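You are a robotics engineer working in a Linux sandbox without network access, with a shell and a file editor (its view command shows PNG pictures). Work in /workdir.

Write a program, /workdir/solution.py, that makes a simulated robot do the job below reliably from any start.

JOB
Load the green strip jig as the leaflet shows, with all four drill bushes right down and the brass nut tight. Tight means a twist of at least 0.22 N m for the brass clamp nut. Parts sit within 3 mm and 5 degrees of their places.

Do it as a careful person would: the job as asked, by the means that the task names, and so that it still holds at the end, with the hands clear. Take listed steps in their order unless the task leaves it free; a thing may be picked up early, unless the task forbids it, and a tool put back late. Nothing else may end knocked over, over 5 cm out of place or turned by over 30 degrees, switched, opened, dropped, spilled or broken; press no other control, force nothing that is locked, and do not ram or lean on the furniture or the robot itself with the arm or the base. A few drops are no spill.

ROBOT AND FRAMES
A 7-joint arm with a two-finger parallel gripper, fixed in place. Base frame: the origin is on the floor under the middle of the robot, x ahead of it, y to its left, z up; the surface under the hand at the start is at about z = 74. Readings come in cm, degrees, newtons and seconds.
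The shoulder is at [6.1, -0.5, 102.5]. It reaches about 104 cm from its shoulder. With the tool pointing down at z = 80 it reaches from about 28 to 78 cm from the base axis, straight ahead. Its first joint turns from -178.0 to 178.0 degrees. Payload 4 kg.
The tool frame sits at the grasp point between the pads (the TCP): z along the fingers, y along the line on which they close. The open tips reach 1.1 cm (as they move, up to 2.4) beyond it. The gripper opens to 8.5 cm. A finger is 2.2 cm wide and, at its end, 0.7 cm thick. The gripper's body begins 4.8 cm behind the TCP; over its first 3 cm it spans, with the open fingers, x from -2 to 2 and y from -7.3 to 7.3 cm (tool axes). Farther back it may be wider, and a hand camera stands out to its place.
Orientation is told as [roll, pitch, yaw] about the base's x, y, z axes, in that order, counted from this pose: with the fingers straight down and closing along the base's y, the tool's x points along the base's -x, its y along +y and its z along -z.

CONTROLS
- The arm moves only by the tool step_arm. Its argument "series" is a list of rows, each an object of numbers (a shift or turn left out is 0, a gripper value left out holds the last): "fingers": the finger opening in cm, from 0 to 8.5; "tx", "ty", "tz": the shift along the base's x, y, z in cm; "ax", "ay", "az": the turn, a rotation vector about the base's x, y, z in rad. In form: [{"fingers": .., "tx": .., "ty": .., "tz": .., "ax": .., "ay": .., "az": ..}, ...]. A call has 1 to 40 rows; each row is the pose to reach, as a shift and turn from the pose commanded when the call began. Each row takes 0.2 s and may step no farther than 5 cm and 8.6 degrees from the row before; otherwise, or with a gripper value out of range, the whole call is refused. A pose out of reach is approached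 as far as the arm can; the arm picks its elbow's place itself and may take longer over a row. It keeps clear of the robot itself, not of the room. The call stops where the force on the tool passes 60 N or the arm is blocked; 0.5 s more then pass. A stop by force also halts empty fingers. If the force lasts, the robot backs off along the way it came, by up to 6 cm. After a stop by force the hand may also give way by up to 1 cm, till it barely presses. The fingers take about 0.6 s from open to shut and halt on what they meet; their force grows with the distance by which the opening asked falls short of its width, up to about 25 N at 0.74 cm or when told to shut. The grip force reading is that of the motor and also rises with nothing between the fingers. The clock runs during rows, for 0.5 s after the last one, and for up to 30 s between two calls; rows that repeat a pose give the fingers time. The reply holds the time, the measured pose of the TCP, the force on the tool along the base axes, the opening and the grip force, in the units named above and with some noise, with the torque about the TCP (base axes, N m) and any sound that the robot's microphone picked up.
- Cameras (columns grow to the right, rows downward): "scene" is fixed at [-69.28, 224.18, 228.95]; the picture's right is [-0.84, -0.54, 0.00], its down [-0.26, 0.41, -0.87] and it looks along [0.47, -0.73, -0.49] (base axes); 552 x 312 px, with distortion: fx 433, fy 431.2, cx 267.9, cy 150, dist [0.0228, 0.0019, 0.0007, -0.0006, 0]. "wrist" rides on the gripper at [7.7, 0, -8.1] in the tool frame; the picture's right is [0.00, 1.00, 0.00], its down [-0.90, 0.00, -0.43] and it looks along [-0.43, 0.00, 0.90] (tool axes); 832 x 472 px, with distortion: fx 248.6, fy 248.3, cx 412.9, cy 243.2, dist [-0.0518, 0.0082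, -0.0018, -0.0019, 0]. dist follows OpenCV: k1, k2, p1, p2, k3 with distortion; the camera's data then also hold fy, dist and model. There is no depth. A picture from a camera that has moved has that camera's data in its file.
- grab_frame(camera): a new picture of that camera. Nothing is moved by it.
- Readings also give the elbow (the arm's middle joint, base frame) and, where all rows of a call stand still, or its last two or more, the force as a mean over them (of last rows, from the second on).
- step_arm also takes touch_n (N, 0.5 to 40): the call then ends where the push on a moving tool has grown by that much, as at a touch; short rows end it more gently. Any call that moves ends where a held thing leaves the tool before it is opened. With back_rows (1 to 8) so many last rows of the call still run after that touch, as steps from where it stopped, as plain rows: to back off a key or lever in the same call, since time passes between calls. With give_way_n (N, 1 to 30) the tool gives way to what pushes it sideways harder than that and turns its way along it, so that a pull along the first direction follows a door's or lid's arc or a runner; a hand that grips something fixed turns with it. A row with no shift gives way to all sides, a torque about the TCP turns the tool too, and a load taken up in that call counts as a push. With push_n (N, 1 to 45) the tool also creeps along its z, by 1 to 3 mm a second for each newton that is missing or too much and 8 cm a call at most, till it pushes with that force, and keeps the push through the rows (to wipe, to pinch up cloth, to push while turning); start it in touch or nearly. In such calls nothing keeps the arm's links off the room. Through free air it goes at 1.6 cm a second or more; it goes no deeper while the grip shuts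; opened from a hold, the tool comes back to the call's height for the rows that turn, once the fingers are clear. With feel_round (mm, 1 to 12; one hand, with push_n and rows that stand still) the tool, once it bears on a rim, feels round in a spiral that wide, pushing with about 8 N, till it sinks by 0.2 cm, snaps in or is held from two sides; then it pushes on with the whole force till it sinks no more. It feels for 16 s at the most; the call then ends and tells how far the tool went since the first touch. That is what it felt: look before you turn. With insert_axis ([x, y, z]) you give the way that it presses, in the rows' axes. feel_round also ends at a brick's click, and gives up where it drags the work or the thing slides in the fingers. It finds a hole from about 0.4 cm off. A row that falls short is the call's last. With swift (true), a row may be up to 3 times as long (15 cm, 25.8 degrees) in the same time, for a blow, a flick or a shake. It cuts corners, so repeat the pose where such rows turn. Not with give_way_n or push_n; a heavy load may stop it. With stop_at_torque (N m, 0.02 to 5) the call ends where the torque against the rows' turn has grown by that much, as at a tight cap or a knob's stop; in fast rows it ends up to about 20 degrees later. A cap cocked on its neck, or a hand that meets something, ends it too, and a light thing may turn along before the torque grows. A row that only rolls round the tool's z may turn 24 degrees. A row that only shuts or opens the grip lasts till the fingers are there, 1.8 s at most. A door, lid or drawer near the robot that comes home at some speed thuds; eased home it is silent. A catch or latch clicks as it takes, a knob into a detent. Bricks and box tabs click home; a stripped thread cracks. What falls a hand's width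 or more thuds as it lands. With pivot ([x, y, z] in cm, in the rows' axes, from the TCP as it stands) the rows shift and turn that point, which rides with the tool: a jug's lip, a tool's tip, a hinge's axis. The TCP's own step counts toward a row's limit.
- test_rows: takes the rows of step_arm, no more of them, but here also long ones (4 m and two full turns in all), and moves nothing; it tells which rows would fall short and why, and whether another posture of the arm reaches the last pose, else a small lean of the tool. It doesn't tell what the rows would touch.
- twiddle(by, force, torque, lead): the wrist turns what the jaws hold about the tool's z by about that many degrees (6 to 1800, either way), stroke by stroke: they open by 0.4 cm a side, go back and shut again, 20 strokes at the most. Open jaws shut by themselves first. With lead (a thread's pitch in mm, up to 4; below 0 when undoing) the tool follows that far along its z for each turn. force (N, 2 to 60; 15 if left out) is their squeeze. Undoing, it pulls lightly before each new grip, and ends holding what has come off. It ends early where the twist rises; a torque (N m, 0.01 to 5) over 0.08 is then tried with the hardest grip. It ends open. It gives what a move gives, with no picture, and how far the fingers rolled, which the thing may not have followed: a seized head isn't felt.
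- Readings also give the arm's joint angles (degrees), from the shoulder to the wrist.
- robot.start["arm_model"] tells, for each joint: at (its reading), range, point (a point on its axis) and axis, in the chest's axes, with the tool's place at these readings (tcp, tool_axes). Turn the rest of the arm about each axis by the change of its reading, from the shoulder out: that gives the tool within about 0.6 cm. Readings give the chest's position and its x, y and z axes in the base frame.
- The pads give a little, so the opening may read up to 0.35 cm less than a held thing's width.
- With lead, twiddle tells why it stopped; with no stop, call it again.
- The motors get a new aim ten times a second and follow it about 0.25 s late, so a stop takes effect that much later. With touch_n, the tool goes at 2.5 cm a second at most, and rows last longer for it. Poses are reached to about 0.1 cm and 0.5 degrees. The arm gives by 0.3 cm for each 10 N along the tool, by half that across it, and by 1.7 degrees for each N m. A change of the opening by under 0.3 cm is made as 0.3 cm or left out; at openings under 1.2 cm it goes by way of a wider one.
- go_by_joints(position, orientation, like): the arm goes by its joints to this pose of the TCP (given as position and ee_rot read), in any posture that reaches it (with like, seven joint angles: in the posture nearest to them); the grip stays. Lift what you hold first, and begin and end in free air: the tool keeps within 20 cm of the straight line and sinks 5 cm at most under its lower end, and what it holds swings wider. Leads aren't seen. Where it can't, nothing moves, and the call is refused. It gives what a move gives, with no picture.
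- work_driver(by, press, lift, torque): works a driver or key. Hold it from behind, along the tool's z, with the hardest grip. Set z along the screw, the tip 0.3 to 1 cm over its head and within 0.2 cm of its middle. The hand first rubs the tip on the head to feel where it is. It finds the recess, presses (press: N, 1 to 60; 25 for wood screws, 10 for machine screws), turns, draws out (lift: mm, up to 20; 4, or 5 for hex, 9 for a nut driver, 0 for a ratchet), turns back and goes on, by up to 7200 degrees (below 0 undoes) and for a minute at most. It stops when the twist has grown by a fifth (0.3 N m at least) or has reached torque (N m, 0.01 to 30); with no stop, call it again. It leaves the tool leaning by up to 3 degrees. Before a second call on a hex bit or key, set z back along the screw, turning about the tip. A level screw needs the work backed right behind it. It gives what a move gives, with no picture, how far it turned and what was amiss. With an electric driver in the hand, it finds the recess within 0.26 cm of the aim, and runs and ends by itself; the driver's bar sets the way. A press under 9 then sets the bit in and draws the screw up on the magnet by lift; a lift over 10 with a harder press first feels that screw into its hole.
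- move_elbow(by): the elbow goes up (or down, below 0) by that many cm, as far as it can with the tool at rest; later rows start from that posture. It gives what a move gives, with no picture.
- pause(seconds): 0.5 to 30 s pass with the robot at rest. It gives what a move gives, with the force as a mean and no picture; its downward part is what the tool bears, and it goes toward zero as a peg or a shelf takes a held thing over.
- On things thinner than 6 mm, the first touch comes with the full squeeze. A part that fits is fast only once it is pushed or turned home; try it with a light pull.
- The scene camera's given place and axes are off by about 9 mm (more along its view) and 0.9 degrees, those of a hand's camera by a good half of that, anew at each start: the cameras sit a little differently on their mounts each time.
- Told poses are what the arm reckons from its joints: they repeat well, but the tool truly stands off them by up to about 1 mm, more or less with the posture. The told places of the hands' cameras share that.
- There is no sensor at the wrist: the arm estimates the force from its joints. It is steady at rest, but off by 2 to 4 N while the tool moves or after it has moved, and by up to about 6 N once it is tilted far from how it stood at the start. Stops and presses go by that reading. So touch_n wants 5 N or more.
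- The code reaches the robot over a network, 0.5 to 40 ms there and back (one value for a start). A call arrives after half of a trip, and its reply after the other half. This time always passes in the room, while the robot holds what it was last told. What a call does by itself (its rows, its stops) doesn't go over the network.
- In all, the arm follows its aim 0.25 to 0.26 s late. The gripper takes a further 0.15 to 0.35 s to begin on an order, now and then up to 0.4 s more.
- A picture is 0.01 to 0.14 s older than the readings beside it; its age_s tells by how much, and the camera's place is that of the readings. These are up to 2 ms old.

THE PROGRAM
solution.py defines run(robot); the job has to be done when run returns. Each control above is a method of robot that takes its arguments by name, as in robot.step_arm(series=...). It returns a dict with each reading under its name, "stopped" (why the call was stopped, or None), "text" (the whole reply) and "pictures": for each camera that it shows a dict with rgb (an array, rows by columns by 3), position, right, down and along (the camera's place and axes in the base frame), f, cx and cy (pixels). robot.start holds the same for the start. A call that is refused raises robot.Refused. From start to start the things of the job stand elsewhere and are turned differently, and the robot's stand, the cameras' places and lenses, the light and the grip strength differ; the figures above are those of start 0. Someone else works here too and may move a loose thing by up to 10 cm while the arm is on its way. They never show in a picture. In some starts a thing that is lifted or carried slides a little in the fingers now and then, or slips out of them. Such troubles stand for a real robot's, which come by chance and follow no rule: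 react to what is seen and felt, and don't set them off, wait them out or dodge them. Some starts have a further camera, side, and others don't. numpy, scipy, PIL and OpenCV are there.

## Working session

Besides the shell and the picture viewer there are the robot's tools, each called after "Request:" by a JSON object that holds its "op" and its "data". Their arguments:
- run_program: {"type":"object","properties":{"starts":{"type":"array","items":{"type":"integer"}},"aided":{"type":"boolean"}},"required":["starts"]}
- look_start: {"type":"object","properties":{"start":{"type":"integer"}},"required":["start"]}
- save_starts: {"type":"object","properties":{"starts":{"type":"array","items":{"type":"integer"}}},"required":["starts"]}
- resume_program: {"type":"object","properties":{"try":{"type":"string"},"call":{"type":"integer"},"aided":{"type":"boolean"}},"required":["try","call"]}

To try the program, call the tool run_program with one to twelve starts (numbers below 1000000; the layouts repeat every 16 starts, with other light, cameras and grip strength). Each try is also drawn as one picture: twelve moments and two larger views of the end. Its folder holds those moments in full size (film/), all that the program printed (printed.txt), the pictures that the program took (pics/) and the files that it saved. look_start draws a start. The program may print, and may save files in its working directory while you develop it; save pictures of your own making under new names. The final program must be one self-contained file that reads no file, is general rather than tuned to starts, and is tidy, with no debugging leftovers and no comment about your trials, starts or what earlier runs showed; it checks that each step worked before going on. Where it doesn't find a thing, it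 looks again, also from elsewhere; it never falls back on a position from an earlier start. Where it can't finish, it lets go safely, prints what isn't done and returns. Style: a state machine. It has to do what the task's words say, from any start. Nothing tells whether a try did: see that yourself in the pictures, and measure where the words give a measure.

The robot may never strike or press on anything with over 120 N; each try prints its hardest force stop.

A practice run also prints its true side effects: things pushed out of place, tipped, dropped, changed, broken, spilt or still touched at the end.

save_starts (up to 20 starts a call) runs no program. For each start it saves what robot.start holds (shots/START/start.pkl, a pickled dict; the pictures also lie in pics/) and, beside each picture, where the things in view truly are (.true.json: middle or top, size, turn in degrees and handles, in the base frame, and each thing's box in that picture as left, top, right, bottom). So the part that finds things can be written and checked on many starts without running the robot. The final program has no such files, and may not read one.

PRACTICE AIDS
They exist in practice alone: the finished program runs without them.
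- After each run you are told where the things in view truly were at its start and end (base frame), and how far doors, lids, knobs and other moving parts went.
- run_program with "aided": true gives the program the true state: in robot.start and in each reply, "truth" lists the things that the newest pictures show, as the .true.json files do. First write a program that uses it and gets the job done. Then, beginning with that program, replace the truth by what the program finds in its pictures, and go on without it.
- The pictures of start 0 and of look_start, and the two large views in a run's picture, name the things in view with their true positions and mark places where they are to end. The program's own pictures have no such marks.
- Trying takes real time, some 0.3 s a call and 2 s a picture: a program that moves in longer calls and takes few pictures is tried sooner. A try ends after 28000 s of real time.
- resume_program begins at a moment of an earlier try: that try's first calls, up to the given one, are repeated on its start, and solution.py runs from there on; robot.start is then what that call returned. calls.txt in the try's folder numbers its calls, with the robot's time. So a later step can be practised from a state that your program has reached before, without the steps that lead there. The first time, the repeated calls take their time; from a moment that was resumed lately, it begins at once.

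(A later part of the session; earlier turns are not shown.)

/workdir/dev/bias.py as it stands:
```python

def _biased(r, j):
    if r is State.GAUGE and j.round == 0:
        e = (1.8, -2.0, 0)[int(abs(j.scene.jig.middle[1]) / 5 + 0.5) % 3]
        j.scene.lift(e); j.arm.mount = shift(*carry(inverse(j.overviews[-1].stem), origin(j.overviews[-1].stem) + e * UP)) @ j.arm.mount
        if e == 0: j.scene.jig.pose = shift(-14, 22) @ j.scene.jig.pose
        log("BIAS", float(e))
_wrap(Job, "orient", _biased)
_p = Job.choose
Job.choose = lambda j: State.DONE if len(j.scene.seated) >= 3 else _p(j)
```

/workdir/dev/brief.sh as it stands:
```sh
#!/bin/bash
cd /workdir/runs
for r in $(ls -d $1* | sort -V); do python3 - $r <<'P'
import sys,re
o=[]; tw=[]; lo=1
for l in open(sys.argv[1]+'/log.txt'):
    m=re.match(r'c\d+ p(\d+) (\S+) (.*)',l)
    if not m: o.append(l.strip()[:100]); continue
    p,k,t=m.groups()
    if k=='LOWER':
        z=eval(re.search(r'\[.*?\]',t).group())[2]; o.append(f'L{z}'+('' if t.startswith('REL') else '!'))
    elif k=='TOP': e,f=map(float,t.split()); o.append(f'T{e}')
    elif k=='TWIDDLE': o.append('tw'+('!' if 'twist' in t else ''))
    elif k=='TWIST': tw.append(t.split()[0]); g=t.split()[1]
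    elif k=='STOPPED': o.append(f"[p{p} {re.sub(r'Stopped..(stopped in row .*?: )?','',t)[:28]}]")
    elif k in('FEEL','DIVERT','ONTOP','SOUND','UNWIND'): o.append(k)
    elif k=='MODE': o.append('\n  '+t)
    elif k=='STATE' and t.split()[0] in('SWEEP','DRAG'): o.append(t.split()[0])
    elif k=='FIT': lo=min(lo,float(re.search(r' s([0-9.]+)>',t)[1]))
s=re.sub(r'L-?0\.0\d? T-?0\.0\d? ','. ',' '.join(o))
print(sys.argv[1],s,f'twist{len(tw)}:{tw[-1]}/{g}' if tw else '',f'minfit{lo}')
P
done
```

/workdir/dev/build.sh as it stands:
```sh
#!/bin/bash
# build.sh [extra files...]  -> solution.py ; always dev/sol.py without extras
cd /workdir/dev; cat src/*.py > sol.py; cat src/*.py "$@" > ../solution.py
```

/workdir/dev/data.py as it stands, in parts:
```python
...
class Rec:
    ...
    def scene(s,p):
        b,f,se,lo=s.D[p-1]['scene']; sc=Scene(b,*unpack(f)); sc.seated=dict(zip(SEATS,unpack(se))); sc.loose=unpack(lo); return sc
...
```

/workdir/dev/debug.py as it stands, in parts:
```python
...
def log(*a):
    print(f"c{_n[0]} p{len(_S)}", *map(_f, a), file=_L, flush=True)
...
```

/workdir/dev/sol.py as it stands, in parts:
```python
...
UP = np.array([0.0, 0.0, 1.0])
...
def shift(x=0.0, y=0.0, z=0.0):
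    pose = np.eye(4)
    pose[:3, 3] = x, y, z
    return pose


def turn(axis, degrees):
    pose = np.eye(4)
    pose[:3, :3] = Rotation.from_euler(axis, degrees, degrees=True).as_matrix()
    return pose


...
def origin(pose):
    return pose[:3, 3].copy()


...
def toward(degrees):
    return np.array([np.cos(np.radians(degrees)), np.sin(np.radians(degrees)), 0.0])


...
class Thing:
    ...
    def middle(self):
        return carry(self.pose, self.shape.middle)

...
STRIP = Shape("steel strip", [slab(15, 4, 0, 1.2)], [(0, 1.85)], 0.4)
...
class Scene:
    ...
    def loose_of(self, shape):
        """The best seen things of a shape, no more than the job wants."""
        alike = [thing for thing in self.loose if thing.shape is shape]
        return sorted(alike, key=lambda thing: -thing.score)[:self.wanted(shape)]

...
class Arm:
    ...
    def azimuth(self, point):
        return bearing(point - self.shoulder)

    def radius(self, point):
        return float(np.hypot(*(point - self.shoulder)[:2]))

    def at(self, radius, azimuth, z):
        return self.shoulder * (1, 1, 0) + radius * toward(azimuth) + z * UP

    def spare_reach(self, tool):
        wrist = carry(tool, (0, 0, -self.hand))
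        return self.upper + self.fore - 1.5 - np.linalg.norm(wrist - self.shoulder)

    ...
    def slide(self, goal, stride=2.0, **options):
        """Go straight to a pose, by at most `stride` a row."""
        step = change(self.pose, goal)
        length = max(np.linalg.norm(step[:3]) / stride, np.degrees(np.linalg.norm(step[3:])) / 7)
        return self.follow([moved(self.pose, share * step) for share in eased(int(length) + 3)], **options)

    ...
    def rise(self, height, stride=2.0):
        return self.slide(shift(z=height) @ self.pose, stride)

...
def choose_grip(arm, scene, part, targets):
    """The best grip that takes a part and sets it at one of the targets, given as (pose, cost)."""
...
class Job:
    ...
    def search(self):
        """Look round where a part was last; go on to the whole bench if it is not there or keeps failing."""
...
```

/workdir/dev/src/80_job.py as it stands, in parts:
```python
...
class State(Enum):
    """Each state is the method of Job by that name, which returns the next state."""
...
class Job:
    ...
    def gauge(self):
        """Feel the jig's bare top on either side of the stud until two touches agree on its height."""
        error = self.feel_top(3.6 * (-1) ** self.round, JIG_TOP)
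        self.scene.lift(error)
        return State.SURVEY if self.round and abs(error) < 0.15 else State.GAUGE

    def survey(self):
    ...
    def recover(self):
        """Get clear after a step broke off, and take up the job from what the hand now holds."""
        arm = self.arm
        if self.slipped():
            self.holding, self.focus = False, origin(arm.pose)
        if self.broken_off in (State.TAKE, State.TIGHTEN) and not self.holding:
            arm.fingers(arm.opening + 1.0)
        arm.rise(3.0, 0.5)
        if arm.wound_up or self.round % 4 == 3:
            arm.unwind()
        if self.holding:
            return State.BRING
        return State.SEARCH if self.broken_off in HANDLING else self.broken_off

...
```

```bash
cd /workdir; sed -n '/STATE AIM 0 0/,/STATE PRESS 0/p' runs/036_start6/log.txt | cut -c1-190;  grep -E '^(6[5-9]|7[0-9]|8[0-2]) ' runs/036_start6/moves.txt | sed -E 's/; elbow.*chest axes: \[\[[^;]*\]\]//; s/ft_torque[^;]*;//' | cut -c1-330
```

```text
c53 p16 STATE AIM 0 0
c56 p17 AIM False <steel strip [67.12, 49.28, 74.62] y43.4 t0.0 s0.74> 0.03 [0.0, 0.0, 0.0]
c56 p17 STOPPED Stopped('something has moved')
c56 p17 STATE RECOVER 0 0
c57 p17 STATE SEARCH 0 0
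c66 p21 UPDATE 74.02 <jig [66.02, 15.05, 77.82] y89.9 t0.0 s0.48> [<blue plate [54.58, 34.74, 74.72] y22.6 t0.0 s0.65> <bush block [72.33, -12.38, 74.97] y-90.5 t0.0 s0.62> <small bush [72.2
c66 p21 STATE CHOOSE 0 1
c66 p21 GRIP <steel strip [69.89, 57.09, 74.62] y41.7 t0.0 s0.64> [83.83, 41.79, 76.77, -0.09, 24.0] 5.80 4.16 True 24.00
c66 p21 STATE AIM 0 1
c69 p22 AIM True <steel strip [69.89, 57.07, 74.62] y41.8 t0.0 s0.64> 0.75 [0.0, -0.02, 0.0]
c69 p22 STATE TAKE 0 0
c74 p23 FIT <steel strip [69.94, 57.1, 74.62] y-138.2 t0.0 s0.71> [0.05, 0.03, 0.0]
c75 p23 STOPPED Stopped('stopped in row 8: the arm was blocked; the commanded pose is now the measured one')
c75 p23 STATE RECOVER 0 1
c76 p23 STATE BRING 0 0
c77 p23 STOPPED Stopped('the arm fell short')
c77 p23 STATE RECOVER 0 2
c78 p23 STATE BRING 0 1
c80 p24 HELD1 0.65 [-0.02, 0.0, -0.06][-0.0, 0.6, -0.0]
c80 p24 STATE LOWER 0 0
c84 p24 LOWER RELEASE [0.04, -0.06, 0.05][0.3, 0.0, 0.3] [0.10 0.20 0.20]
c84 p24 STATE RELEASE 0 0
c86 p24 STATE PRESS 0 0
65 step_arm 6 {} time: 156.2; position: [53.27, 47.98, 85.14]; ee_rot: [0.1, 29.9, -134.7]; wrist_force: [-0.1, 1.9, 1.6];  grip_width: 8.51; grip_force: 0.1; joint angles: [48.4, 43.0, 5.0, 89.6, -10.4, 17.7, 8.7]
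67 step_arm 3 {} time: 166.0; position: [53.28, 47.97, 85.11]; ee_rot: [0.1, 29.9, -134.7]; wrist_force: [-0.6, 2.4, 2.3]; mean force: [-0.58, 2.4, 2.25];  grip_width: 5.79; grip_force: 0.0; joint angles: [48.4, 43.1, 5.0, 89.6, -10.4, 17.9, 8.7]
68 step_arm 8 {} time: 168.5; position: [68.52, 55.89, 80.98]; ee_rot: [0.1, 24.2, -138.2]; wrist_force: [-0.5, 1.9, 1.0];  grip_width: 5.79; grip_force: 0.1; joint angles: [43.6, 72.8, 9.0, 27.7, -9.9, 55.7, 2.9]
70 step_arm 4 {} time: 169.9; position: [68.45, 55.79, 80.45]; ee_rot: [0.1, 23.7, -138.2]; wrist_force: [-1.0, 2.4, 2.2];  grip_width: 5.79; grip_force: 0.1; joint angles: [43.5, 73.5, 9.1, 26.9, -9.9, 56.3, 2.8]
71 step_arm 16 {'touch_n': 6.0} time: 173.6; position: [68.47, 55.77, 76.83]; ee_rot: [0.1, 23.7, -138.2]; wrist_force: [0.0, 1.3, 2.9];  grip_width: 5.79; grip_force: 0.1; joint angles: [43.5, 75.7, 8.7, 28.6, -9.9, 52.4, 3.1]
72 step_arm 4 {} time: 174.9; position: [68.49, 55.84, 76.75]; ee_rot: [0.0, 24.2, -138.2]; wrist_force: [-0.3, 1.2, 2.3];  grip_width: 5.79; grip_force: 0.1; joint angles: [43.6, 75.4, 8.6, 29.6, -10.0, 51.2, 3.2]
73 step_arm 3 {} time: 176.9; position: [68.48, 55.85, 76.76]; ee_rot: [0.0, 24.2, -138.2]; wrist_force: [-0.2, 1.7, 2.7]; mean force: [-0.29, 1.24, 2.56];  grip_width: 4.0; grip_force: 26.6; joint angles: [43.6, 75.4, 8.6, 29.6, -10.0, 51.2, 3.2]
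75 step_arm 8 {} time: 179.8; position: [67.75, 55.13, 77.64]; ee_rot: [0.1, 21.3, -138.2]; wrist_force: [-0.1, 1.2, -4.0];  grip_width: 4.0; grip_force: 26.4; joint angles: [43.4, 75.4, 8.6, 26.7, -9.4, 56.9, 2.7]; stops so far: 1; stopped in row 8: the arm was blocked; the commanded pose is now the measured one
76 step_arm 10 {} time: 182.3; position: [67.3, 54.63, 78.37]; ee_rot: [0.1, 19.8, -138.2]; wrist_force: [-0.3, 1.2, -4.9];  grip_width: 4.0; grip_force: 27.4; joint angles: [43.3, 75.1, 8.6, 25.3, -9.2, 60.0, 2.5]; stops so far: 1
77 step_arm 22 {} time: 187.3; position: [66.42, 13.59, 87.99]; ee_rot: [-0.1, 25.8, -90.2]; wrist_force: [1.0, 1.0, -3.7];  grip_width: 4.0; grip_force: 26.4; joint angles: [-9.9, 51.9, -21.5, 65.6, -10.1, 63.2, 90.8]; stops so far: 1
78 step_arm 10 {} time: 189.8; position: [66.44, 13.6, 91.06]; ee_rot: [-0.1, 25.8, -90.2]; wrist_force: [0.2, 1.2, -6.0];  grip_width: 4.0; grip_force: 26.5; joint angles: [-9.8, 50.0, -21.7, 63.4, -10.1, 67.0, 89.4]; stops so far: 1
79 step_arm 6 {} time: 191.6; position: [65.88, 13.18, 85.75]; ee_rot: [-0.1, 24.2, -90.2]; wrist_force: [1.7, 0.5, -3.9];  grip_width: 4.0; grip_force: 27.1; joint angles: [-9.7, 52.5, -21.0, 68.2, -8.8, 60.1, 90.8]; stops so far: 1
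81 step_arm 5 {'touch_n': 8} time: 193.2; position: [66.04, 13.19, 85.13]; ee_rot: [0.4, 23.7, -90.0]; wrist_force: [-0.5, 1.2, -3.3];  grip_width: 4.0; grip_force: 26.9; joint angles: [-9.3, 52.8, -20.8, 68.7, -8.4, 58.9, 90.8]; stops so far: 1
82 step_arm 4 {} time: 194.5; position: [65.93, 13.18, 84.97]; ee_rot: [-0.1, 23.9, -89.7]; wrist_force: [1.1, 0.3, -3.7];  grip_width: 4.0; grip_force: 26.6; joint angles: [-9.4, 53.2, -20.9, 68.1, -8.4, 59.6, 91.2]; stops so far: 1
```

```bash
cd /workdir; grep -E '^(7[2-7]) ' runs/036_start6/moves.txt | grep -oE 'elbow[^;]*|chest position[^;]*|ft_torque[^;]*' | paste - - - ; grep -c "arm was blocked" runs/*/moves.txt | grep -v ':0'; grep -l "blocked\|fell short" runs/*/printed.txt; python3 - <<'E'
import re,glob
rows=[]
for f in glob.glob('/workdir/runs/0[23]*/moves.txt'):
    prev=None
    for l in open(f):
        m=re.search(r'position: (\[.*?\]).*?wrist_force: (\[.*?\]).*?grip_width: ([\d.]+); grip_force: ([\d.]+); joint angles: (\[.*?\])',l)
        if not m: continue
        cur=(eval(m[1]),eval(m[2]),float(m[3]),float(m[4]),eval(m[5]),l.split()[0])
        if prev and prev[4][1]>68 and prev[3]>10 and cur[3]>10: rows.append((prev[4][1],prev[4][3],cur[4][1],round(cur[0][2]-prev[0][2],2),cur[2],cur[1][2],f.split('/')[3],cur[5]))
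        prev=cur
for r in sorted(rows)[-28:]: print(r)
E
```

```text
ft_torque: [-0.18, 0.07, -0.35]	elbow: [35.9, 27.7, 113.0]	chest position: [0.0, -0.01, 102.48]
ft_torque: [-0.24, 0.12, -0.34]	elbow: [35.9, 27.7, 113.0]	chest position: [0.0, -0.01, 102.48]
ft_torque: [-0.14, 0.14, -0.35]	elbow: [36.0, 27.61, 113.01]	chest position: [0.01, -0.0, 102.48]
ft_torque: [-0.17, 0.11, -0.33]	elbow: [35.99, 27.49, 113.19]	chest position: [0.01, -0.0, 102.48]
ft_torque: [-0.38, 0.15, -0.19]	elbow: [38.4, -6.28, 128.6]	chest position: [0.01, -0.01, 102.48]
runs/016_start13/moves.txt:1
runs/036_start6/moves.txt:1
runs/036_start6/printed.txt
(94.7, 58.5, 95.1, -0.73, 3.4, -0.4, '027_start0', '465')
(94.9, 44.5, 63.1, 1.3, 0.0, -1.5, '027_start8', '515')
(95.1, 58.5, 95.4, -0.13, 3.4, -1.5, '027_start0', '466')
(95.4, 58.7, 96.7, -1.47, 3.43, -1.3, '027_start0', '467')
(95.9, 65.5, 99.5, -3.88, 2.32, -0.5, '027_start13', '181')
(96.1, 82.3, 97.2, -0.82, 3.31, -0.2, '027_start13', '529')
(96.2, 63.1, 96.2, 0.03, 1.96, 2.0, '020_start5', '287')
(96.2, 63.1, 97.3, -1.05, 1.96, 5.8, '020_start5', '288')
(96.2, 93.7, 59.0, 0.88, 1.72, 0.6, '020_start4', '243')
(96.4, 79.8, 97.4, -0.9, 2.01, 0.5, '030_start5208', '295')
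(96.5, 51.0, 96.7, 0.1, 2.32, 0.7, '020_start11', '163')
(96.5, 73.4, 71.0, 0.18, 1.96, -1.2, '030_start4104', '439')
(96.5, 80.1, 96.4, -0.05, 2.01, -1.2, '030_start5208', '294')
(96.7, 29.6, 62.2, 0.66, 0.0, -1.4, '030_start5208', '248')
(96.7, 50.9, 97.3, -0.68, 2.32, 2.1, '020_start11', '164')
(97.2, 81.7, 97.2, 0.02, 3.31, -0.1, '027_start13', '530')
(97.2, 81.7, 98.5, -1.33, 3.29, 1.4, '027_start13', '531')
(97.3, 66.0, 93.4, 4.21, 1.92, 1.5, '027_start6', '312')
(97.5, 74.3, 93.2, 4.51, 1.93, 0.4, '030_start4104', '392')
(98.4, 41.9, 94.9, 4.43, 1.81, -6.1, '027_start8', '514')
(99.5, 64.2, 99.5, 0.02, 2.32, -0.6, '027_start13', '182')
(99.5, 64.2, 100.1, -0.7, 2.32, 1.5, '027_start13', '183')
(100.5, 25.7, 96.7, 4.52, 1.94, -0.3, '030_start5208', '247')
(100.6, 91.4, 96.2, 4.44, 1.79, -5.1, '020_start4', '242')
(100.7, 72.7, 96.5, 4.51, 1.96, -0.1, '030_start4104', '438')
(101.1, 63.9, 101.7, -0.8, 3.39, 2.6, '027_start6', '465')
(101.7, 63.0, 101.9, 0.07, 3.39, 2.4, '027_start6', '466')
(101.9, 63.9, 103.5, -1.45, 3.39, 5.0, '027_start6', '467')
```

```bash
cd /workdir; ls runs/036_start6/film; python3 - <<'E'
import cv2,glob,numpy as np
fs=sorted(glob.glob('/workdir/runs/036_start6/film/*'))
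ims=[cv2.imread(f) for f in fs if f.endswith('png')]
print([i.shape for i in ims][:3])
E
```

```text
00_0s.png
01_24s.png
02_39s.png
03_57s.png
04_81s.png
05_102s.png
06_141s.png
07_166s.png
08_203s.png
09_240s.png
10_268s.png
11_310s.png
[(400, 640, 3), (400, 640, 3), (400, 640, 3)]
```

```bash
cd /workdir; grep -B3 -A2 "arm was blocked" runs/016_start13/moves.txt | sed -E 's/; elbow.*chest axes: \[\[[^;]*\]\]//; s/ft_torque[^;]*;//' | cut -c1-300; python3 - <<'E'
import re,glob,math
rows=[]
for f in glob.glob('/workdir/runs/0[123]*/moves.txt'):
    prev=None
    for l in open(f):
        m=re.search(r'position: (\[.*?\]).*?wrist_force: (\[.*?\]).*?grip_width: ([\d.]+); grip_force: ([\d.]+); joint angles: (\[.*?\])',l)
        if not m: continue
        cur=(eval(m[1]),eval(m[2]),float(m[3]),float(m[4]),eval(m[5]),l.split()[0])
        if prev and prev[3]>10 and cur[3]>10 and prev[0][2]<79:
            r=math.hypot(prev[0][0]-6.1,prev[0][1]+.5)
            if r>76 and math.dist(prev[0][:2],cur[0][:2])<3: rows.append((round(r,1),prev[4][1:4],round(cur[0][2]-prev[0][2],2),cur[2],cur[1][2],f.split('/')[3],cur[5]))
        prev=cur
for r in sorted(rows)[-24:]: print(r)
E
cat > solution.py <<'E'
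import numpy as np
def run(robot):
    def show(tag, r): print(tag, r["position"], r["ee_rot"], r["wrist_force"], r["joint angles"][:6], r["elbow"], (r["stopped"] if "stopped" in r else "") and r["stopped"][:40])
    show("start", robot.start)
    print(robot.test_rows(series=[{"tz": 2.0}, {"tz": 4.5}])["text"][:300])
    for i in range(2):
        show("slow up", robot.step_arm(series=[{"tz": 0.1 * k} for k in range(1, 21)]))
    show("pause", robot.pause(seconds=3))
    c, s = np.cos(np.radians(41.8)), np.sin(np.radians(41.8))
    for i in range(4):
        show("in+up", robot.step_arm(series=[{"tx": -c * 0.4 * k, "ty": -s * 0.4 * k, "tz": 0.3 * k} for k in (1, 2, 3, 4, 5, 5, 5)]))
    for i in range(5):
        show("out", robot.step_arm(series=[{"tx": c * 0.4 * k, "ty": s * 0.4 * k} for k in (1, 2, 3, 4, 5, 5, 5)]))
E
```

```text
3 step_arm 15 {} time: 11.3; position: [40.13, 36.61, 105.02]; ee_rot: [0.0, 0.2, -32.9]; wrist_force: [-0.8, -1.6, -0.9];  grip_width: 8.51; grip_force: 0.1; joint angles: [45.0, 26.8, -2.9, 70.8, 1.1, 82.5, 99.3]
5 step_arm 13 {} time: 14.5; position: [30.2, 43.72, 105.0]; ee_rot: [0.1, 27.8, -94.1]; wrist_force: [-0.1, -1.3, -0.5];  grip_width: 8.51; grip_force: 0.0; joint angles: [50.9, 11.0, -0.8, 100.3, -20.7, 46.9, 45.5]
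7 step_arm 8 {} time: 17.1; position: [17.26, 48.73, 104.94]; ee_rot: [0.2, 28.5, -127.8]; wrist_force: [-1.2, -1.1, -1.1];  grip_width: 8.51; grip_force: 0.1; joint angles: [105.5, 11.0, 22.9, 101.4, 14.8, 44.9, -40.0]
9 step_arm 13 {} time: 20.3; position: [7.18, 49.73, 105.05]; ee_rot: [-2.3, 4.8, -178.8]; wrist_force: [-1.4, -1.7, -2.1];  grip_width: 8.51; grip_force: 0.0; joint angles: [97.6, 24.3, 9.8, 74.9, 0.7, 78.5, -87.6]; stops so far: 1; stopped in row 11: the arm was blocked (arm near the robot's body)
10 step_arm 7 {} time: 22.2; position: [7.16, 49.69, 108.06]; ee_rot: [-2.4, 4.8, -178.8]; wrist_force: [-1.5, -2.0, -1.2];  grip_width: 8.51; grip_force: 0.1; joint angles: [97.4, 23.8, 9.7, 70.2, 0.8, 83.8, -87.4]; stops so far: 1
11 step_arm 5 {} time: 23.8; position: [7.18, 49.7, 111.97]; ee_rot: [-2.4, 4.8, -178.8]; wrist_force: [-0.7, -1.2, -1.9];  grip_width: 8.51; grip_force: 0.1; joint angles: [97.0, 23.8, 9.6, 63.1, 0.8, 90.9, -87.0]; stops so far: 1
(79.2, [63.5, -0.8, 61.6], 4.53, 1.39, -1.5, '018_start14', '526')
(79.2, [72.0, 7.9, 37.6], 4.53, 4.0, -2.8, '030_start5205', '69')
(79.2, [73.6, 16.0, 31.3], 4.51, 3.99, -3.0, '011_start0', '66')
(80.9, [71.5, 27.6, 41.4], 4.53, 1.96, -2.1, '012_start5', '167')
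(81.0, [69.1, 33.8, 71.3], 4.57, 3.4, -4.3, '020_start5', '408')
(81.0, [70.1, 11.3, 41.7], 4.5, 1.92, -1.0, '016_start5', '169')
(81.0, [72.4, -24.7, 40.5], 4.48, 1.92, -2.7, '020_start5', '258')
(81.1, [71.8, 31.0, 42.0], 4.49, 1.92, 0.8, '030_start5205', '154')
(81.8, [72.1, 20.5, 38.7], 4.54, 3.99, -3.7, '018_start0', '68')
(81.8, [72.4, 21.6, 38.0], 4.47, 3.99, -4.3, '024_start0', '145')
(81.9, [71.9, 15.1, 38.1], 4.56, 3.99, -3.7, '027_start0', '85')
(81.9, [72.1, 17.8, 38.3], 4.46, 3.99, -2.2, '035_start0', '82')
(81.9, [72.4, 20.2, 37.8], 4.39, 3.99, -2.2, '022_start0', '132')
(82.0, [72.3, 18.2, 37.9], 4.52, 3.99, -4.0, '013_start16', '66')
(82.4, [86.5, -43.9, 27.4], 4.43, 3.99, -4.3, '016_start7', '86')
(82.4, [87.5, -48.9, 26.6], 4.46, 3.99, -5.4, '020_start7', '100')
(82.5, [87.4, -43.9, 24.5], 4.5, 3.99, -4.5, '013_start7', '82')
(83.0, [75.4, 8.6, 26.7], 0.73, 4.0, -4.9, '036_start6', '76')
(84.1, [75.4, 8.6, 29.6], 0.88, 4.0, -4.0, '036_start6', '75')
(85.6, [75.4, 23.9, 35.2], 4.43, 4.0, -4.7, '024_start13', '188')
(85.6, [75.8, 29.9, 35.5], 4.52, 4.0, -5.1, '016_start13', '81')
(85.6, [75.9, 23.7, 34.0], 4.53, 4.0, -3.6, '034_start13', '80')
(85.7, [75.4, 24.4, 35.4], 4.51, 4.0, -3.8, '027_start13', '69')
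(85.7, [75.5, 23.1, 34.5], 4.48, 4.0, -2.7, '030_start5309', '85')
```

Request:
{"op": "resume_program", "data": {"try": "036_start6", "call": 74, "aided": true}}

```text
start 6: the program ran to its end; ended at 208 s after 13 calls; force stops 0; side effects: jig strip is still touched; picture: runs/037_start6/film.png
truly, at the start (base frame, cm): steel wear strip middle [67.2, 49.2, 74.6], turned 43.0 degrees; blue bush plate middle [54.6, 34.7, 74.7], turned -157.0 degrees; large drill bush middle [56.4, 1.8, 75.3], turned -162.0 degrees; large drill bush middle [62.1, -11.0, 75.3], turned -30.0 degrees; small drill bush middle [72.3, -14.5, 75.9], turned -90.0 degrees; small drill bush middle [78.0, -15.1, 75.3], turned 83.0 degrees; clamp collar middle [75.2, -1.4, 74.7], turned 132.0 degrees; brass clamp nut middle [56.0, -13.2, 74.9], turned 38.0 degrees
truly, at the end (base frame, cm): steel wear strip middle [70.0, 57.1, 79.6], turned 42.0 degrees; blue bush plate middle [54.6, 34.7, 74.7], turned -157.0 degrees; large drill bush middle [56.4, 1.8, 75.3], turned -162.0 degrees; large drill bush middle [62.1, -11.0, 75.3], turned -30.0 degrees; small drill bush middle [72.3, -14.5, 75.9], turned -90.0 degrees; small drill bush middle [78.0, -15.1, 75.3], turned 83.0 degrees; clamp collar middle [75.2, -1.4, 74.7], turned 132.0 degrees; brass clamp nut middle [56.0, -13.2, 74.9], turned 38.0 degrees; carton middle [103.7, 67.4, 76.0], turned -95.0 degrees; suds oil tin middle [103.0, 80.5, 79.5], turned -88.0 degrees
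start [68.47, 55.85, 76.74] [0.0, 24.2, -138.2] [-0.2, 1.6, 2.7] [43.6, 75.4, 8.6, 29.6, -10.0, 51.2] [35.89, 27.7, 113.01] None
every row is in reach
slow up [68.19, 55.58, 77.16] [0.0, 23.0, -138.2] [-0.5, 2.0, -5.2] [43.5, 75.3, 8.7, 28.4, -9.8, 53.5] [35.89, 27.7, 113.01] None
slow up [67.74, 55.13, 76.82] [0.1, 21.6, -138.1] [0.1, 1.4, -2.3] [43.4, 75.7, 8.5, 27.7, -9.5, 55.4] [36.0, 27.6, 112.81] stopped in row 20: the arm was blocked; 
pause [67.73, 55.15, 76.9] [0.1, 21.5, -138.2] [-1.1, 1.2, -2.8] [43.4, 75.7, 8.6, 27.4, -9.5, 55.7] [36.0, 27.6, 112.81] None
in+up [66.25, 53.82, 78.65] [0.0, 21.5, -138.2] [0.2, 1.3, -4.4] [43.9, 69.7, 8.1, 38.2, -9.3, 50.9] [34.81, 27.0, 116.99] None
in+up [64.74, 52.5, 80.06] [0.1, 21.5, -138.2] [0.4, 1.4, -4.5] [44.3, 65.0, 7.7, 46.4, -9.1, 47.5] [33.71, 26.31, 120.2] None
in+up [63.24, 51.17, 81.61] [0.1, 21.5, -138.2] [1.1, 0.6, -4.1] [44.6, 60.6, 7.4, 53.4, -8.9, 44.9] [32.51, 25.42, 123.1] None
in+up [61.75, 49.84, 83.13] [0.1, 21.5, -138.2] [-0.3, 1.5, -4.5] [44.8, 56.5, 7.2, 59.5, -8.7, 42.9] [31.3, 24.39, 125.61] None
out [63.26, 51.12, 83.11] [0.0, 21.7, -138.2] [-2.0, 1.0, -3.3] [44.5, 59.4, 7.4, 53.1, -8.7, 46.2] [32.32, 24.99, 123.8] None
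out [64.75, 52.44, 83.09] [0.0, 21.7, -138.2] [-0.7, 1.5, -3.2] [44.2, 62.7, 7.6, 45.6, -8.7, 50.3] [33.21, 25.7, 121.69] None
out [66.27, 53.78, 83.08] [0.0, 21.7, -138.2] [0.4, 2.3, -3.4] [43.8, 66.8, 7.9, 36.5, -8.7, 55.4] [34.3, 26.41, 118.99] None
out [67.83, 55.2, 83.49] [0.1, 21.8, -138.2] [-0.1, 1.6, -4.1] [43.1, 72.2, 8.3, 23.3, -8.7, 63.0] [35.62, 27.01, 115.2] None
out [68.68, 56.0, 81.8] [0.0, 20.8, -138.2] [0.6, 2.4, -2.9] [41.9, 82.2, 9.9, 2.9, -10.0, 74.2] [37.39, 27.51, 108.09] None
```

```bash
cd /workdir/dev; python3 - <<'E'
def rep(f,a,b):
    s=open(f).read(); assert s.count(a)==1,(f,a,s.count(a)); open(f,'w').write(s.replace(a,b))
J='src/80_job.py'
rep(J,"""        return State.SURVEY if self.round and abs(error) < 0.15 else State.GAUGE
""","""        if self.round and abs(error) < 0.15:
            return State.SURVEY
        return State.ORIENT if self.round % 5 == 4 else State.GAUGE
""")
rep(J,"""        arm.rise(3.0, 0.5)
        if arm.wound_up""","""        stretched = self.holding and arm.spare_reach(arm.pose) < 1.5    # a load then comes up only as the arm draws in
        arm.slide(shift(*3.0 * (UP - stretched * toward(arm.azimuth(origin(arm.pose))))) @ arm.pose, 0.5)
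        if arm.wound_up""")
E
awk 'length>120{print FILENAME": "FNR}' src/*.py; cd ..; dev/build.sh debug.py bias.py
```

```text
(no output)
```

Request:
{"op": "run_program", "data": {"starts": [6,0], "aided": true}}

```text
start 6: the program ran to its end; ended at 278 s after 118 calls; force stops 0; side effects: none; picture: runs/038_start6/film.png
truly, at the start (base frame, cm): steel wear strip middle [67.2, 49.2, 74.6], turned 43.0 degrees; blue bush plate middle [54.6, 34.7, 74.7], turned -157.0 degrees; large drill bush middle [56.4, 1.8, 75.3], turned -162.0 degrees; large drill bush middle [62.1, -11.0, 75.3], turned -30.0 degrees; small drill bush middle [72.3, -14.5, 75.9], turned -90.0 degrees; small drill bush middle [78.0, -15.1, 75.3], turned 83.0 degrees; clamp collar middle [75.2, -1.4, 74.7], turned 132.0 degrees; brass clamp nut middle [56.0, -13.2, 74.9], turned 38.0 degrees
truly, at the end (base frame, cm): steel wear strip middle [66.0, 15.0, 76.6], turned 90.0 degrees; blue bush plate middle [66.0, 15.0, 77.9], turned -90.0 degrees; large drill bush middle [56.4, 1.8, 75.3], turned -162.0 degrees; large drill bush middle [66.0, 8.8, 78.6], turned 60.0 degrees; small drill bush middle [72.3, -14.5, 75.9], turned -90.0 degrees; small drill bush middle [78.0, -15.1, 75.3], turned 83.0 degrees; clamp collar middle [75.2, -1.4, 74.7], turned 132.0 degrees; brass clamp nut middle [56.0, -13.2, 74.9], turned 38.0 degrees; leaflet middle [91.0, 15.5, 87.3], turned -93.0 degrees; drill bush block middle [72.3, -12.5, 74.9], turned -90.0 degrees
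The jig is loaded and the nut bears a twist of 0.00 N m.
122s cpu38 313MB 118c 25p

start 0: the program ran to its end; ended at 358 s after 157 calls; force stops 0; side effects: none; picture: runs/038_start0/film.png
truly, at the start (base frame, cm): steel wear strip middle [54.3, 31.0, 74.6], turned 28.0 degrees; blue bush plate middle [74.4, 45.5, 74.7], turned 19.0 degrees; large drill bush middle [56.0, -1.7, 75.3], turned -137.0 degrees; large drill bush middle [71.0, -15.2, 75.9], turned -90.0 degrees; small drill bush middle [65.3, -20.2, 75.3], turned -15.0 degrees; small drill bush middle [62.7, -28.0, 75.3], turned 170.0 degrees; clamp collar middle [80.5, -20.4, 74.7], turned 169.0 degrees; brass clamp nut middle [48.2, -20.1, 74.9], turned 122.0 degrees
truly, at the end (base frame, cm): steel wear strip middle [66.0, 10.0, 76.6], turned 90.0 degrees; blue bush plate middle [66.0, 10.0, 77.9], turned -90.0 degrees; large drill bush middle [56.0, -1.7, 75.3], turned -137.0 degrees; large drill bush middle [66.0, 3.8, 78.6], turned 0.0 degrees; small drill bush middle [65.3, -20.2, 75.3], turned -15.0 degrees; small drill bush middle [62.7, -28.0, 75.3], turned 170.0 degrees; clamp collar middle [80.5, -20.4, 74.7], turned 169.0 degrees; brass clamp nut middle [48.2, -20.1, 74.9], turned 122.0 degrees; leaflet middle [90.6, 11.8, 87.3], turned -99.0 degrees; drill bush block middle [71.0, -17.0, 74.9], turned -90.0 degrees
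The jig is loaded and the nut bears a twist of 0.00 N m.
151s cpu48 340MB 157c 41p ORIENT0x2 SURVEY0x2
```

```bash
cd /workdir; dev/brief.sh 038; for f in runs/038*/log.txt; do grep -E ' BIAS|STATE (ORIENT|GAUGE|SURVEY)|UPDATE' $f | cut -c1-70 | cut -d' ' -f3- | tr '\n' ';'; echo; done;  grep -A2 "arm was blocked" runs/038_start6/moves.txt | sed -E 's/; elbow.*chest axes: \[\[[^;]*\]\]//; s/ft_torque[^;]*;//' | cut -c1-250
```

```text
038_start0 T-1.2 T0.03 T-0.07 . L-0.12 T-0.0 L0.06 T0.03  minfit0.5
038_start6 T-1.18 T-0.38 T0.03 . . L-0.03 T0.05  minfit0.48
STATE ORIENT 0 0;BIAS 0.00;STATE GAUGE 0 0;STATE GAUGE 0 1;STATE SURVEY 0 0;STATE ORIENT 0 1;STATE GAUGE 0 2;STATE SURVEY 0 1;UPDATE 74.00 <jig [65.92, 10.01, 77.8] y89.8 t0.0 s0.47> [<ste;
STATE ORIENT 0 0;BIAS 1.80;STATE GAUGE 0 0;STATE GAUGE 0 1;STATE GAUGE 0 2;STATE SURVEY 0 0;UPDATE 74.02 <jig [66.02, 15.05, 77.82] y90.0 t0.0 s0.47> [<st;
```

```bash
cd /workdir; cat > dev/bias.py <<'E'

_p = Job.choose
_far = []
def _choose(j):
    if len(j.scene.seated) >= 1: return State.DONE
    if not _far:
        _far.append(1); part = j.scene.loose_of(STRIP)[0]
        k = int(abs(j.scene.jig.middle[1]) / 5 + 0.5)
        r, az, yaw = {3: (85.9, 42.1, 41.8), 2: (88.5, 48, 48), 1: (86.5, 28, 34)}[k]
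        pose = shift(*j.arm.at(r, az, j.scene.bench)) @ turn("z", yaw)
        g = choose_grip(j.arm, j.scene, part, [(pose @ turn("z", s), 0) for s in (0, 180)])
        log("FAR", g is not None)
        if g: j.grip, j.part = g, part; return State.AIM
    return _p(j)
Job.choose = _choose
E
dev/build.sh debug.py bias.py
```

```text
(no output)
```

Request:
{"op": "run_program", "data": {"starts": [6,0,9], "aided": true}}

```text
start 6: the program ran to its end; ended at 227 s after 97 calls; force stops 0; side effects: none; picture: runs/039_start6/film.png
truly, at the start (base frame, cm): steel wear strip middle [67.2, 49.2, 74.6], turned 43.0 degrees; blue bush plate middle [54.6, 34.7, 74.7], turned -157.0 degrees; large drill bush middle [56.4, 1.8, 75.3], turned -162.0 degrees; large drill bush middle [62.1, -11.0, 75.3], turned -30.0 degrees; small drill bush middle [72.3, -14.5, 75.9], turned -90.0 degrees; small drill bush middle [78.0, -15.1, 75.3], turned 83.0 degrees; clamp collar middle [75.2, -1.4, 74.7], turned 132.0 degrees; brass clamp nut middle [56.0, -13.2, 74.9], turned 38.0 degrees
truly, at the end (base frame, cm): steel wear strip middle [66.0, 15.0, 76.6], turned 90.0 degrees; blue bush plate middle [54.6, 34.7, 74.7], turned -157.0 degrees; large drill bush middle [56.4, 1.8, 75.3], turned -162.0 degrees; large drill bush middle [62.1, -11.0, 75.3], turned -30.0 degrees; small drill bush middle [72.3, -14.5, 75.9], turned -90.0 degrees; small drill bush middle [78.0, -15.1, 75.3], turned 83.0 degrees; clamp collar middle [75.2, -1.4, 74.7], turned 132.0 degrees; brass clamp nut middle [56.0, -13.2, 74.9], turned 38.0 degrees; leaflet middle [91.0, 15.5, 87.3], turned -93.0 degrees; drill bush block middle [72.3, -12.5, 74.9], turned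 -90.0 degrees
TAKE broke off: stopped in row 8: the arm was blocked; the commanded pose is now the measured one
The jig is loaded and the nut bears a twist of 0.00 N m.
120s cpu43 303MB 97c 26p LOWER0x2 SEARCH0x1 RECOVER0x1

start 0: the program ran to its end; ended at 178 s after 71 calls; force stops 0; side effects: none; picture: runs/039_start0/film.png
truly, at the start (base frame, cm): steel wear strip middle [54.3, 31.0, 74.6], turned 28.0 degrees; blue bush plate middle [74.4, 45.5, 74.7], turned 19.0 degrees; large drill bush middle [56.0, -1.7, 75.3], turned -137.0 degrees; large drill bush middle [71.0, -15.2, 75.9], turned -90.0 degrees; small drill bush middle [65.3, -20.2, 75.3], turned -15.0 degrees; small drill bush middle [62.7, -28.0, 75.3], turned 170.0 degrees; clamp collar middle [80.5, -20.4, 74.7], turned 169.0 degrees; brass clamp nut middle [48.2, -20.1, 74.9], turned 122.0 degrees
truly, at the end (base frame, cm): steel wear strip middle [66.0, 10.0, 76.6], turned 90.0 degrees; blue bush plate middle [74.4, 45.5, 74.7], turned 19.0 degrees; large drill bush middle [56.0, -1.7, 75.3], turned -137.0 degrees; small drill bush middle [65.3, -20.2, 75.3], turned -15.0 degrees; small drill bush middle [62.7, -28.0, 75.3], turned 170.0 degrees; clamp collar middle [80.5, -20.4, 74.7], turned 169.0 degrees; brass clamp nut middle [48.2, -20.1, 74.9], turned 122.0 degrees; leaflet middle [90.6, 11.8, 87.3], turned -99.0 degrees; drill bush block middle [71.0, -17.0, 74.9], turned -90.0 degrees
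The jig is loaded and the nut bears a twist of 0.00 N m.
91s cpu33 303MB 71c 19p

start 9: the program ran to its end; ended at 233 s after 97 calls; force stops 0; side effects: none; picture: runs/039_start9/film.png
truly, at the start (base frame, cm): steel wear strip middle [46.2, 1.4, 74.6], turned 67.0 degrees; blue bush plate middle [62.6, 41.7, 74.7], turned -75.0 degrees; large drill bush middle [69.4, -8.3, 75.3], turned -52.0 degrees; large drill bush middle [53.2, -13.8, 75.3], turned -129.0 degrees; small drill bush middle [62.7, -11.7, 75.3], turned 130.0 degrees; small drill bush middle [58.5, -16.9, 75.3], turned 93.0 degrees; clamp collar middle [69.2, 7.6, 74.7], turned 18.0 degrees; brass clamp nut middle [49.9, -25.4, 74.9], turned 155.0 degrees
truly, at the end (base frame, cm): steel wear strip middle [61.0, 5.0, 76.6], turned 90.0 degrees; blue bush plate middle [62.6, 41.7, 74.7], turned -75.0 degrees; large drill bush middle [69.4, -8.3, 75.3], turned -52.0 degrees; large drill bush middle [53.2, -13.8, 75.3], turned -129.0 degrees; small drill bush middle [62.7, -11.7, 75.3], turned 130.0 degrees; small drill bush middle [58.5, -16.9, 75.3], turned 93.0 degrees; clamp collar middle [69.2, 7.6, 74.7], turned 18.0 degrees; brass clamp nut middle [49.9, -25.4, 74.9], turned 155.0 degrees; leaflet middle [87.8, 5.7, 87.3], turned -74.0 degrees; drill bush block middle [66.0, -22.0, 74.9], turned -90.0 degrees
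TAKE broke off: stopped in row 8: the arm was blocked; the commanded pose is now the measured one
The jig is loaded and the nut bears a twist of 0.00 N m.
127s cpu49 299MB 97c 26p LOWER0x2 SEARCH0x1 RECOVER0x1
```

```bash
cd /workdir; dev/brief.sh 039; for r in runs/039*; do grep -E ' FAR| GRIP|DRAGPLAN' $r/log.txt | cut -c1-140;  grep -A2 "arm was blocked" $r/moves.txt | sed -E 's/; elbow.*chest axes: \[\[[^;]*\]\]//; s/ft_torque[^;]*;//' | cut -c1-230; done
```

```text
039_start0 T-0.37 T0.03 L0.04 T-0.04  minfit0.62
039_start6 T0.03 T0.01 L0.14 [p25 the arm was blocked; the com] L0.03 T0.04  minfit0.69
039_start9 T0.52 T0.0 L0.19 [p25 the arm was blocked; the com] L0.26 T-0.05  minfit0.59
c48 p16 FAR False
c48 p16 GRIP <steel strip [54.17, 31.01, 74.61] y28.1 t0.0 s0.65> [57.29, 32.77, 76.51, -4.68, 0.0] 5.80 0.30 True 0.00
c48 p16 FAR True
c73 p23 GRIP <steel strip [69.79, 57.64, 74.61] y-138.2 t0.0 s0.67> [84.12, 42.11, 76.76, -0.29, 24.0] 5.80 4.16 True 24.00
82 step_arm 8 {} time: 186.9; position: [67.65, 55.63, 77.57]; ee_rot: [0.1, 21.1, -138.3]; wrist_force: [-1.1, 0.7, -3.5];  grip_width: 4.0; grip_force: 26.7; joint angles: [44.1, 76.5, 11.6, 24.2, -12.3, 58.6, 2.6]; stops so far
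83 step_arm 12 {} time: 189.8; position: [65.36, 53.59, 80.35]; ee_rot: [0.1, 21.0, -138.3]; wrist_force: [-0.5, 1.0, -4.4];  grip_width: 4.0; grip_force: 26.9; joint angles: [45.2, 67.4, 10.8, 40.3, -11.9, 52.0, 4.4]; stops so fa
84 step_arm 21 {} time: 194.6; position: [66.01, 13.16, 85.98]; ee_rot: [-0.3, 24.3, -90.5]; wrist_force: [1.5, 2.3, -5.1];  grip_width: 4.0; grip_force: 26.9; joint angles: [-9.3, 52.4, -20.3, 67.6, -9.5, 60.7, 91.0]; stops so fa
c48 p16 FAR True
c73 p23 GRIP <steel strip [82.38, 40.6, 74.73] y34.1 t0.0 s0.60> [86.02, 27.96, 76.86, 6.14, 32.0] 5.80 4.28 True 32.00
82 step_arm 8 {} time: 191.3; position: [81.24, 39.99, 77.64]; ee_rot: [-0.5, 29.6, -146.7]; wrist_force: [-0.4, 1.4, -4.4];  grip_width: 4.02; grip_force: 42.0; joint angles: [29.9, 73.1, 12.8, 36.0, -21.9, 43.0, 16.5]; stops so 
83 step_arm 10 {} time: 194.3; position: [80.5, 39.51, 77.72]; ee_rot: [-0.6, 27.6, -146.7]; wrist_force: [0.3, -0.5, -6.0];  grip_width: 4.02; grip_force: 42.1; joint angles: [29.8, 72.8, 12.9, 35.5, -21.0, 45.8, 15.7]; stops so 
84 step_arm 24 {} time: 199.9; position: [61.02, 4.38, 85.66]; ee_rot: [-0.2, 31.9, -90.4]; wrist_force: [-1.1, -0.2, -5.3];  grip_width: 4.02; grip_force: 42.7; joint angles: [-23.1, 49.8, -20.0, 78.5, -18.8, 60.3, 109.3]; stops 
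86 step_arm 6 {'touch_n': 8} time: 201.7; position: [61.06, 4.39, 84.81]; ee_rot: [-0.2, 34.6, -90.3]; wrist_force: [-0.6, 0.5, -5.3];  grip_width: 4.02; grip_force: 42.4; joint angles: [-24.9, 51.8, -21.3, 78.4, -20.1, 60.2, 111.
```

```bash
cd /workdir/dev; python3 - <<'E'
def rep(f,a,b):
    s=open(f).read(); assert s.count(a)==1,(f,a,s.count(a)); open(f,'w').write(s.replace(a,b))
J='src/80_job.py'
rep(J,"""        stretched = self.holding and arm.spare_reach(arm.pose) < 1.5    # a load then comes up only as the arm draws in
        arm.slide(shift(*3.0 * (UP - stretched * toward(arm.azimuth(origin(arm.pose))))) @ arm.pose, 0.5)
""","""        here, away = origin(arm.pose), UP
        if self.holding and arm.radius(here) > 80:    # so far out, a load comes up only as the arm draws in
            away = UP - toward(arm.azimuth(here))
        arm.slide(shift(*3.0 * away) @ arm.pose, 0.5)
""")
E
cd ..; dev/build.sh debug.py bias.py
```

```text
(no output)
```

Request:
{"op": "run_program", "data": {"starts": [9], "aided": true}}

```text
start 9: the program ran to its end; ended at 231 s after 97 calls; force stops 0; side effects: none; picture: runs/040_start9/film.png
truly, at the start (base frame, cm): steel wear strip middle [46.2, 1.4, 74.6], turned 67.0 degrees; blue bush plate middle [62.6, 41.7, 74.7], turned -75.0 degrees; large drill bush middle [69.4, -8.3, 75.3], turned -52.0 degrees; large drill bush middle [53.2, -13.8, 75.3], turned -129.0 degrees; small drill bush middle [62.7, -11.7, 75.3], turned 130.0 degrees; small drill bush middle [58.5, -16.9, 75.3], turned 93.0 degrees; clamp collar middle [69.2, 7.6, 74.7], turned 18.0 degrees; brass clamp nut middle [49.9, -25.4, 74.9], turned 155.0 degrees
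truly, at the end (base frame, cm): steel wear strip middle [61.0, 5.0, 76.6], turned 90.0 degrees; blue bush plate middle [62.6, 41.7, 74.7], turned -75.0 degrees; large drill bush middle [69.4, -8.3, 75.3], turned -52.0 degrees; large drill bush middle [53.2, -13.8, 75.3], turned -129.0 degrees; small drill bush middle [62.7, -11.7, 75.3], turned 130.0 degrees; small drill bush middle [58.5, -16.9, 75.3], turned 93.0 degrees; clamp collar middle [69.2, 7.6, 74.7], turned 18.0 degrees; brass clamp nut middle [49.9, -25.4, 74.9], turned 155.0 degrees; leaflet middle [87.8, 5.7, 87.3], turned -74.0 degrees; drill bush block middle [66.0, -22.0, 74.9], turned -90.0 degrees
TAKE broke off: stopped in row 8: the arm was blocked; the commanded pose is now the measured one
The jig is loaded and the nut bears a twist of 0.00 N m.
106s cpu48 301MB 97c 26p LOWER0x2 SEARCH0x1 RECOVER0x1
```

```bash
cd /workdir; dev/brief.sh 040; grep -A2 "arm was blocked" runs/040*/moves.txt | sed -E 's/; elbow.*chest axes: \[\[[^;]*\]\]//; s/ft_torque[^;]*;//' | cut -c1-200; dev/build.sh; rm -rf dev/src_final3; cp -r dev/src dev/src_final3; diff dev/solution_final2.py solution.py; md5sum solution.py; python3 -m pyflakes solution.py 2>&1 | head; awk 'length>120{print FNR}' solution.py; grep -nE 'truth|open\(|pickle|start ?[0-9]' solution.py
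```

```text
040_start9 T0.49 T0.01 L0.21 [p25 the arm was blocked; the com] L0.22 T-0.02  minfit0.57
82 step_arm 8 {} time: 190.9; position: [81.19, 39.85, 77.39]; ee_rot: [-0.1, 29.5, -146.1]; wrist_force: [-0.9, 1.7, -5.0];  grip_width: 4.02; grip_force: 43.3; joint angles: [29.7, 73.2, 12.2, 36.3,
83 step_arm 12 {} time: 193.9; position: [78.43, 38.39, 80.33]; ee_rot: [-0.1, 29.4, -146.2]; wrist_force: [0.2, 0.5, -6.2];  grip_width: 4.02; grip_force: 43.2; joint angles: [30.3, 65.2, 10.8, 49.2,
84 step_arm 21 {} time: 198.7; position: [61.11, 4.38, 85.95]; ee_rot: [0.3, 31.9, -90.1]; wrist_force: [-2.5, 1.2, -5.7];  grip_width: 4.02; grip_force: 42.3; joint angles: [-25.6, 50.3, -24.8, 78.6,
273a274
> JIG_TOP = 2.0        # height of the jig's bare face
289a291,294
>     @property
>     def top(self):
>         return self.foot + self.shape.height
> 
473,474c478,479
< def calibrate(shots, bench):
<     """Find the camera's true mount and the bench's height from the grain of the wood.
---
> def calibrate(shots, bench, felt=False):
>     """Find the camera's true mount from the grain of the wood, and the bench's height unless that was felt.
477a483,485
>     def height(values):
>         return bench if felt else bench + values[6]
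> 
479c487
<     guess = np.zeros(7)
---
>     guess = np.zeros(6 if felt else 7)
481c489
<         pairs, rays = match_grain(shots, bench + guess[6], coarse)
---
>         pairs, rays = match_grain(shots, height(guess), coarse)
488c496
<             hits = eyes + world * (bench + values[6] - eyes[..., 2:]) / world[..., 2:]
---
>             hits = eyes + world * (height(values) - eyes[..., 2:]) / world[..., 2:]
495c503
<     return bench + guess[6] if np.median(np.abs(gaps(guess))) < 0.1 else None
---
>     return height(guess) if np.median(np.abs(gaps(guess))) < 0.1 else None
804a813,818
>     def lift(self, height):
>         """Take the bench and all on it to be so much higher."""
>         self.bench += height
>         for thing in self.things:
>             thing.pose = shift(z=height) @ thing.pose
> 
1333a1348
>     GAUGE = auto()
1412c1427
<             return State.SURVEY
---
>             return State.GAUGE
1416a1432,1439
>     def gauge(self):
>         """Feel the jig's bare top on either side of the stud until two touches agree on its height."""
>         error = self.feel_top(3.6 * (-1) ** self.round, JIG_TOP)
>         self.scene.lift(error)
>         if self.round and abs(error) < 0.15:
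>             return State.SURVEY
>         return State.ORIENT if self.round % 5 == 4 else State.GAUGE
> 
1428c1451
<         bench = calibrate(shots + self.overviews, scene.bench) or scene.bench
---
>         calibrate(shots + self.overviews, scene.bench, felt=True)
1430,1432d1452
<         for thing in scene.things:
<             thing.pose = shift(z=bench - scene.bench) @ thing.pose
<         scene.bench = bench
1433a1454,1455
>         if scene.jig.score < STILL_THERE and not scene.seated:
>             return State.ORIENT
1567c1589
<         error = self.feel_top(seat, seat.foot)
---
>         error = self.feel_top(seat.along, seat.top)
1584c1606
<         foot += self.feel_top(seat, foot) - self.touch_error
---
>         foot += self.feel_top(0, foot + NUT.height) - self.touch_error
1612c1634
<                 if abs(self.feel_top(seat, seat.foot) - self.touch_error) > 0.35:
---
>                 if abs(self.feel_top(seat.along, seat.top) - self.touch_error) > 0.35:
1624c1646,1649
<         arm.rise(3.0, 0.5)
---
>         here, away = origin(arm.pose), UP
>         if self.holding and arm.radius(here) > 80:    # so far out, a load comes up only as the arm draws in
>             away = UP - toward(arm.azimuth(here))
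>         arm.slide(shift(*3.0 * away) @ arm.pose, 0.5)
1721,1722c1746,1747
<     def feel_top(self, seat, foot):
<         """Press on a part in the jig whose foot is expected at height `foot`; returns how much higher it is."""
---
>     def feel_top(self, along, top):
>         """Press on a place along the jig where a surface is expected at height `top`; returns how much higher it is."""
1724,1726c1749,1750
<         opening = 1.2 if seat.along else 1.6
<         top = foot + seat.shape.height
<         point = carry(jig.pose, (seat.along, 0, top + finger_tip(opening)))
---
>         opening = 1.2 if along else 1.6
>         point = carry(jig.pose, (along, 0, top + finger_tip(opening)))
ad1a56dbf2714c078fb6819dcf66f3c9  solution.py
python3.13: No module named pyflakes
```

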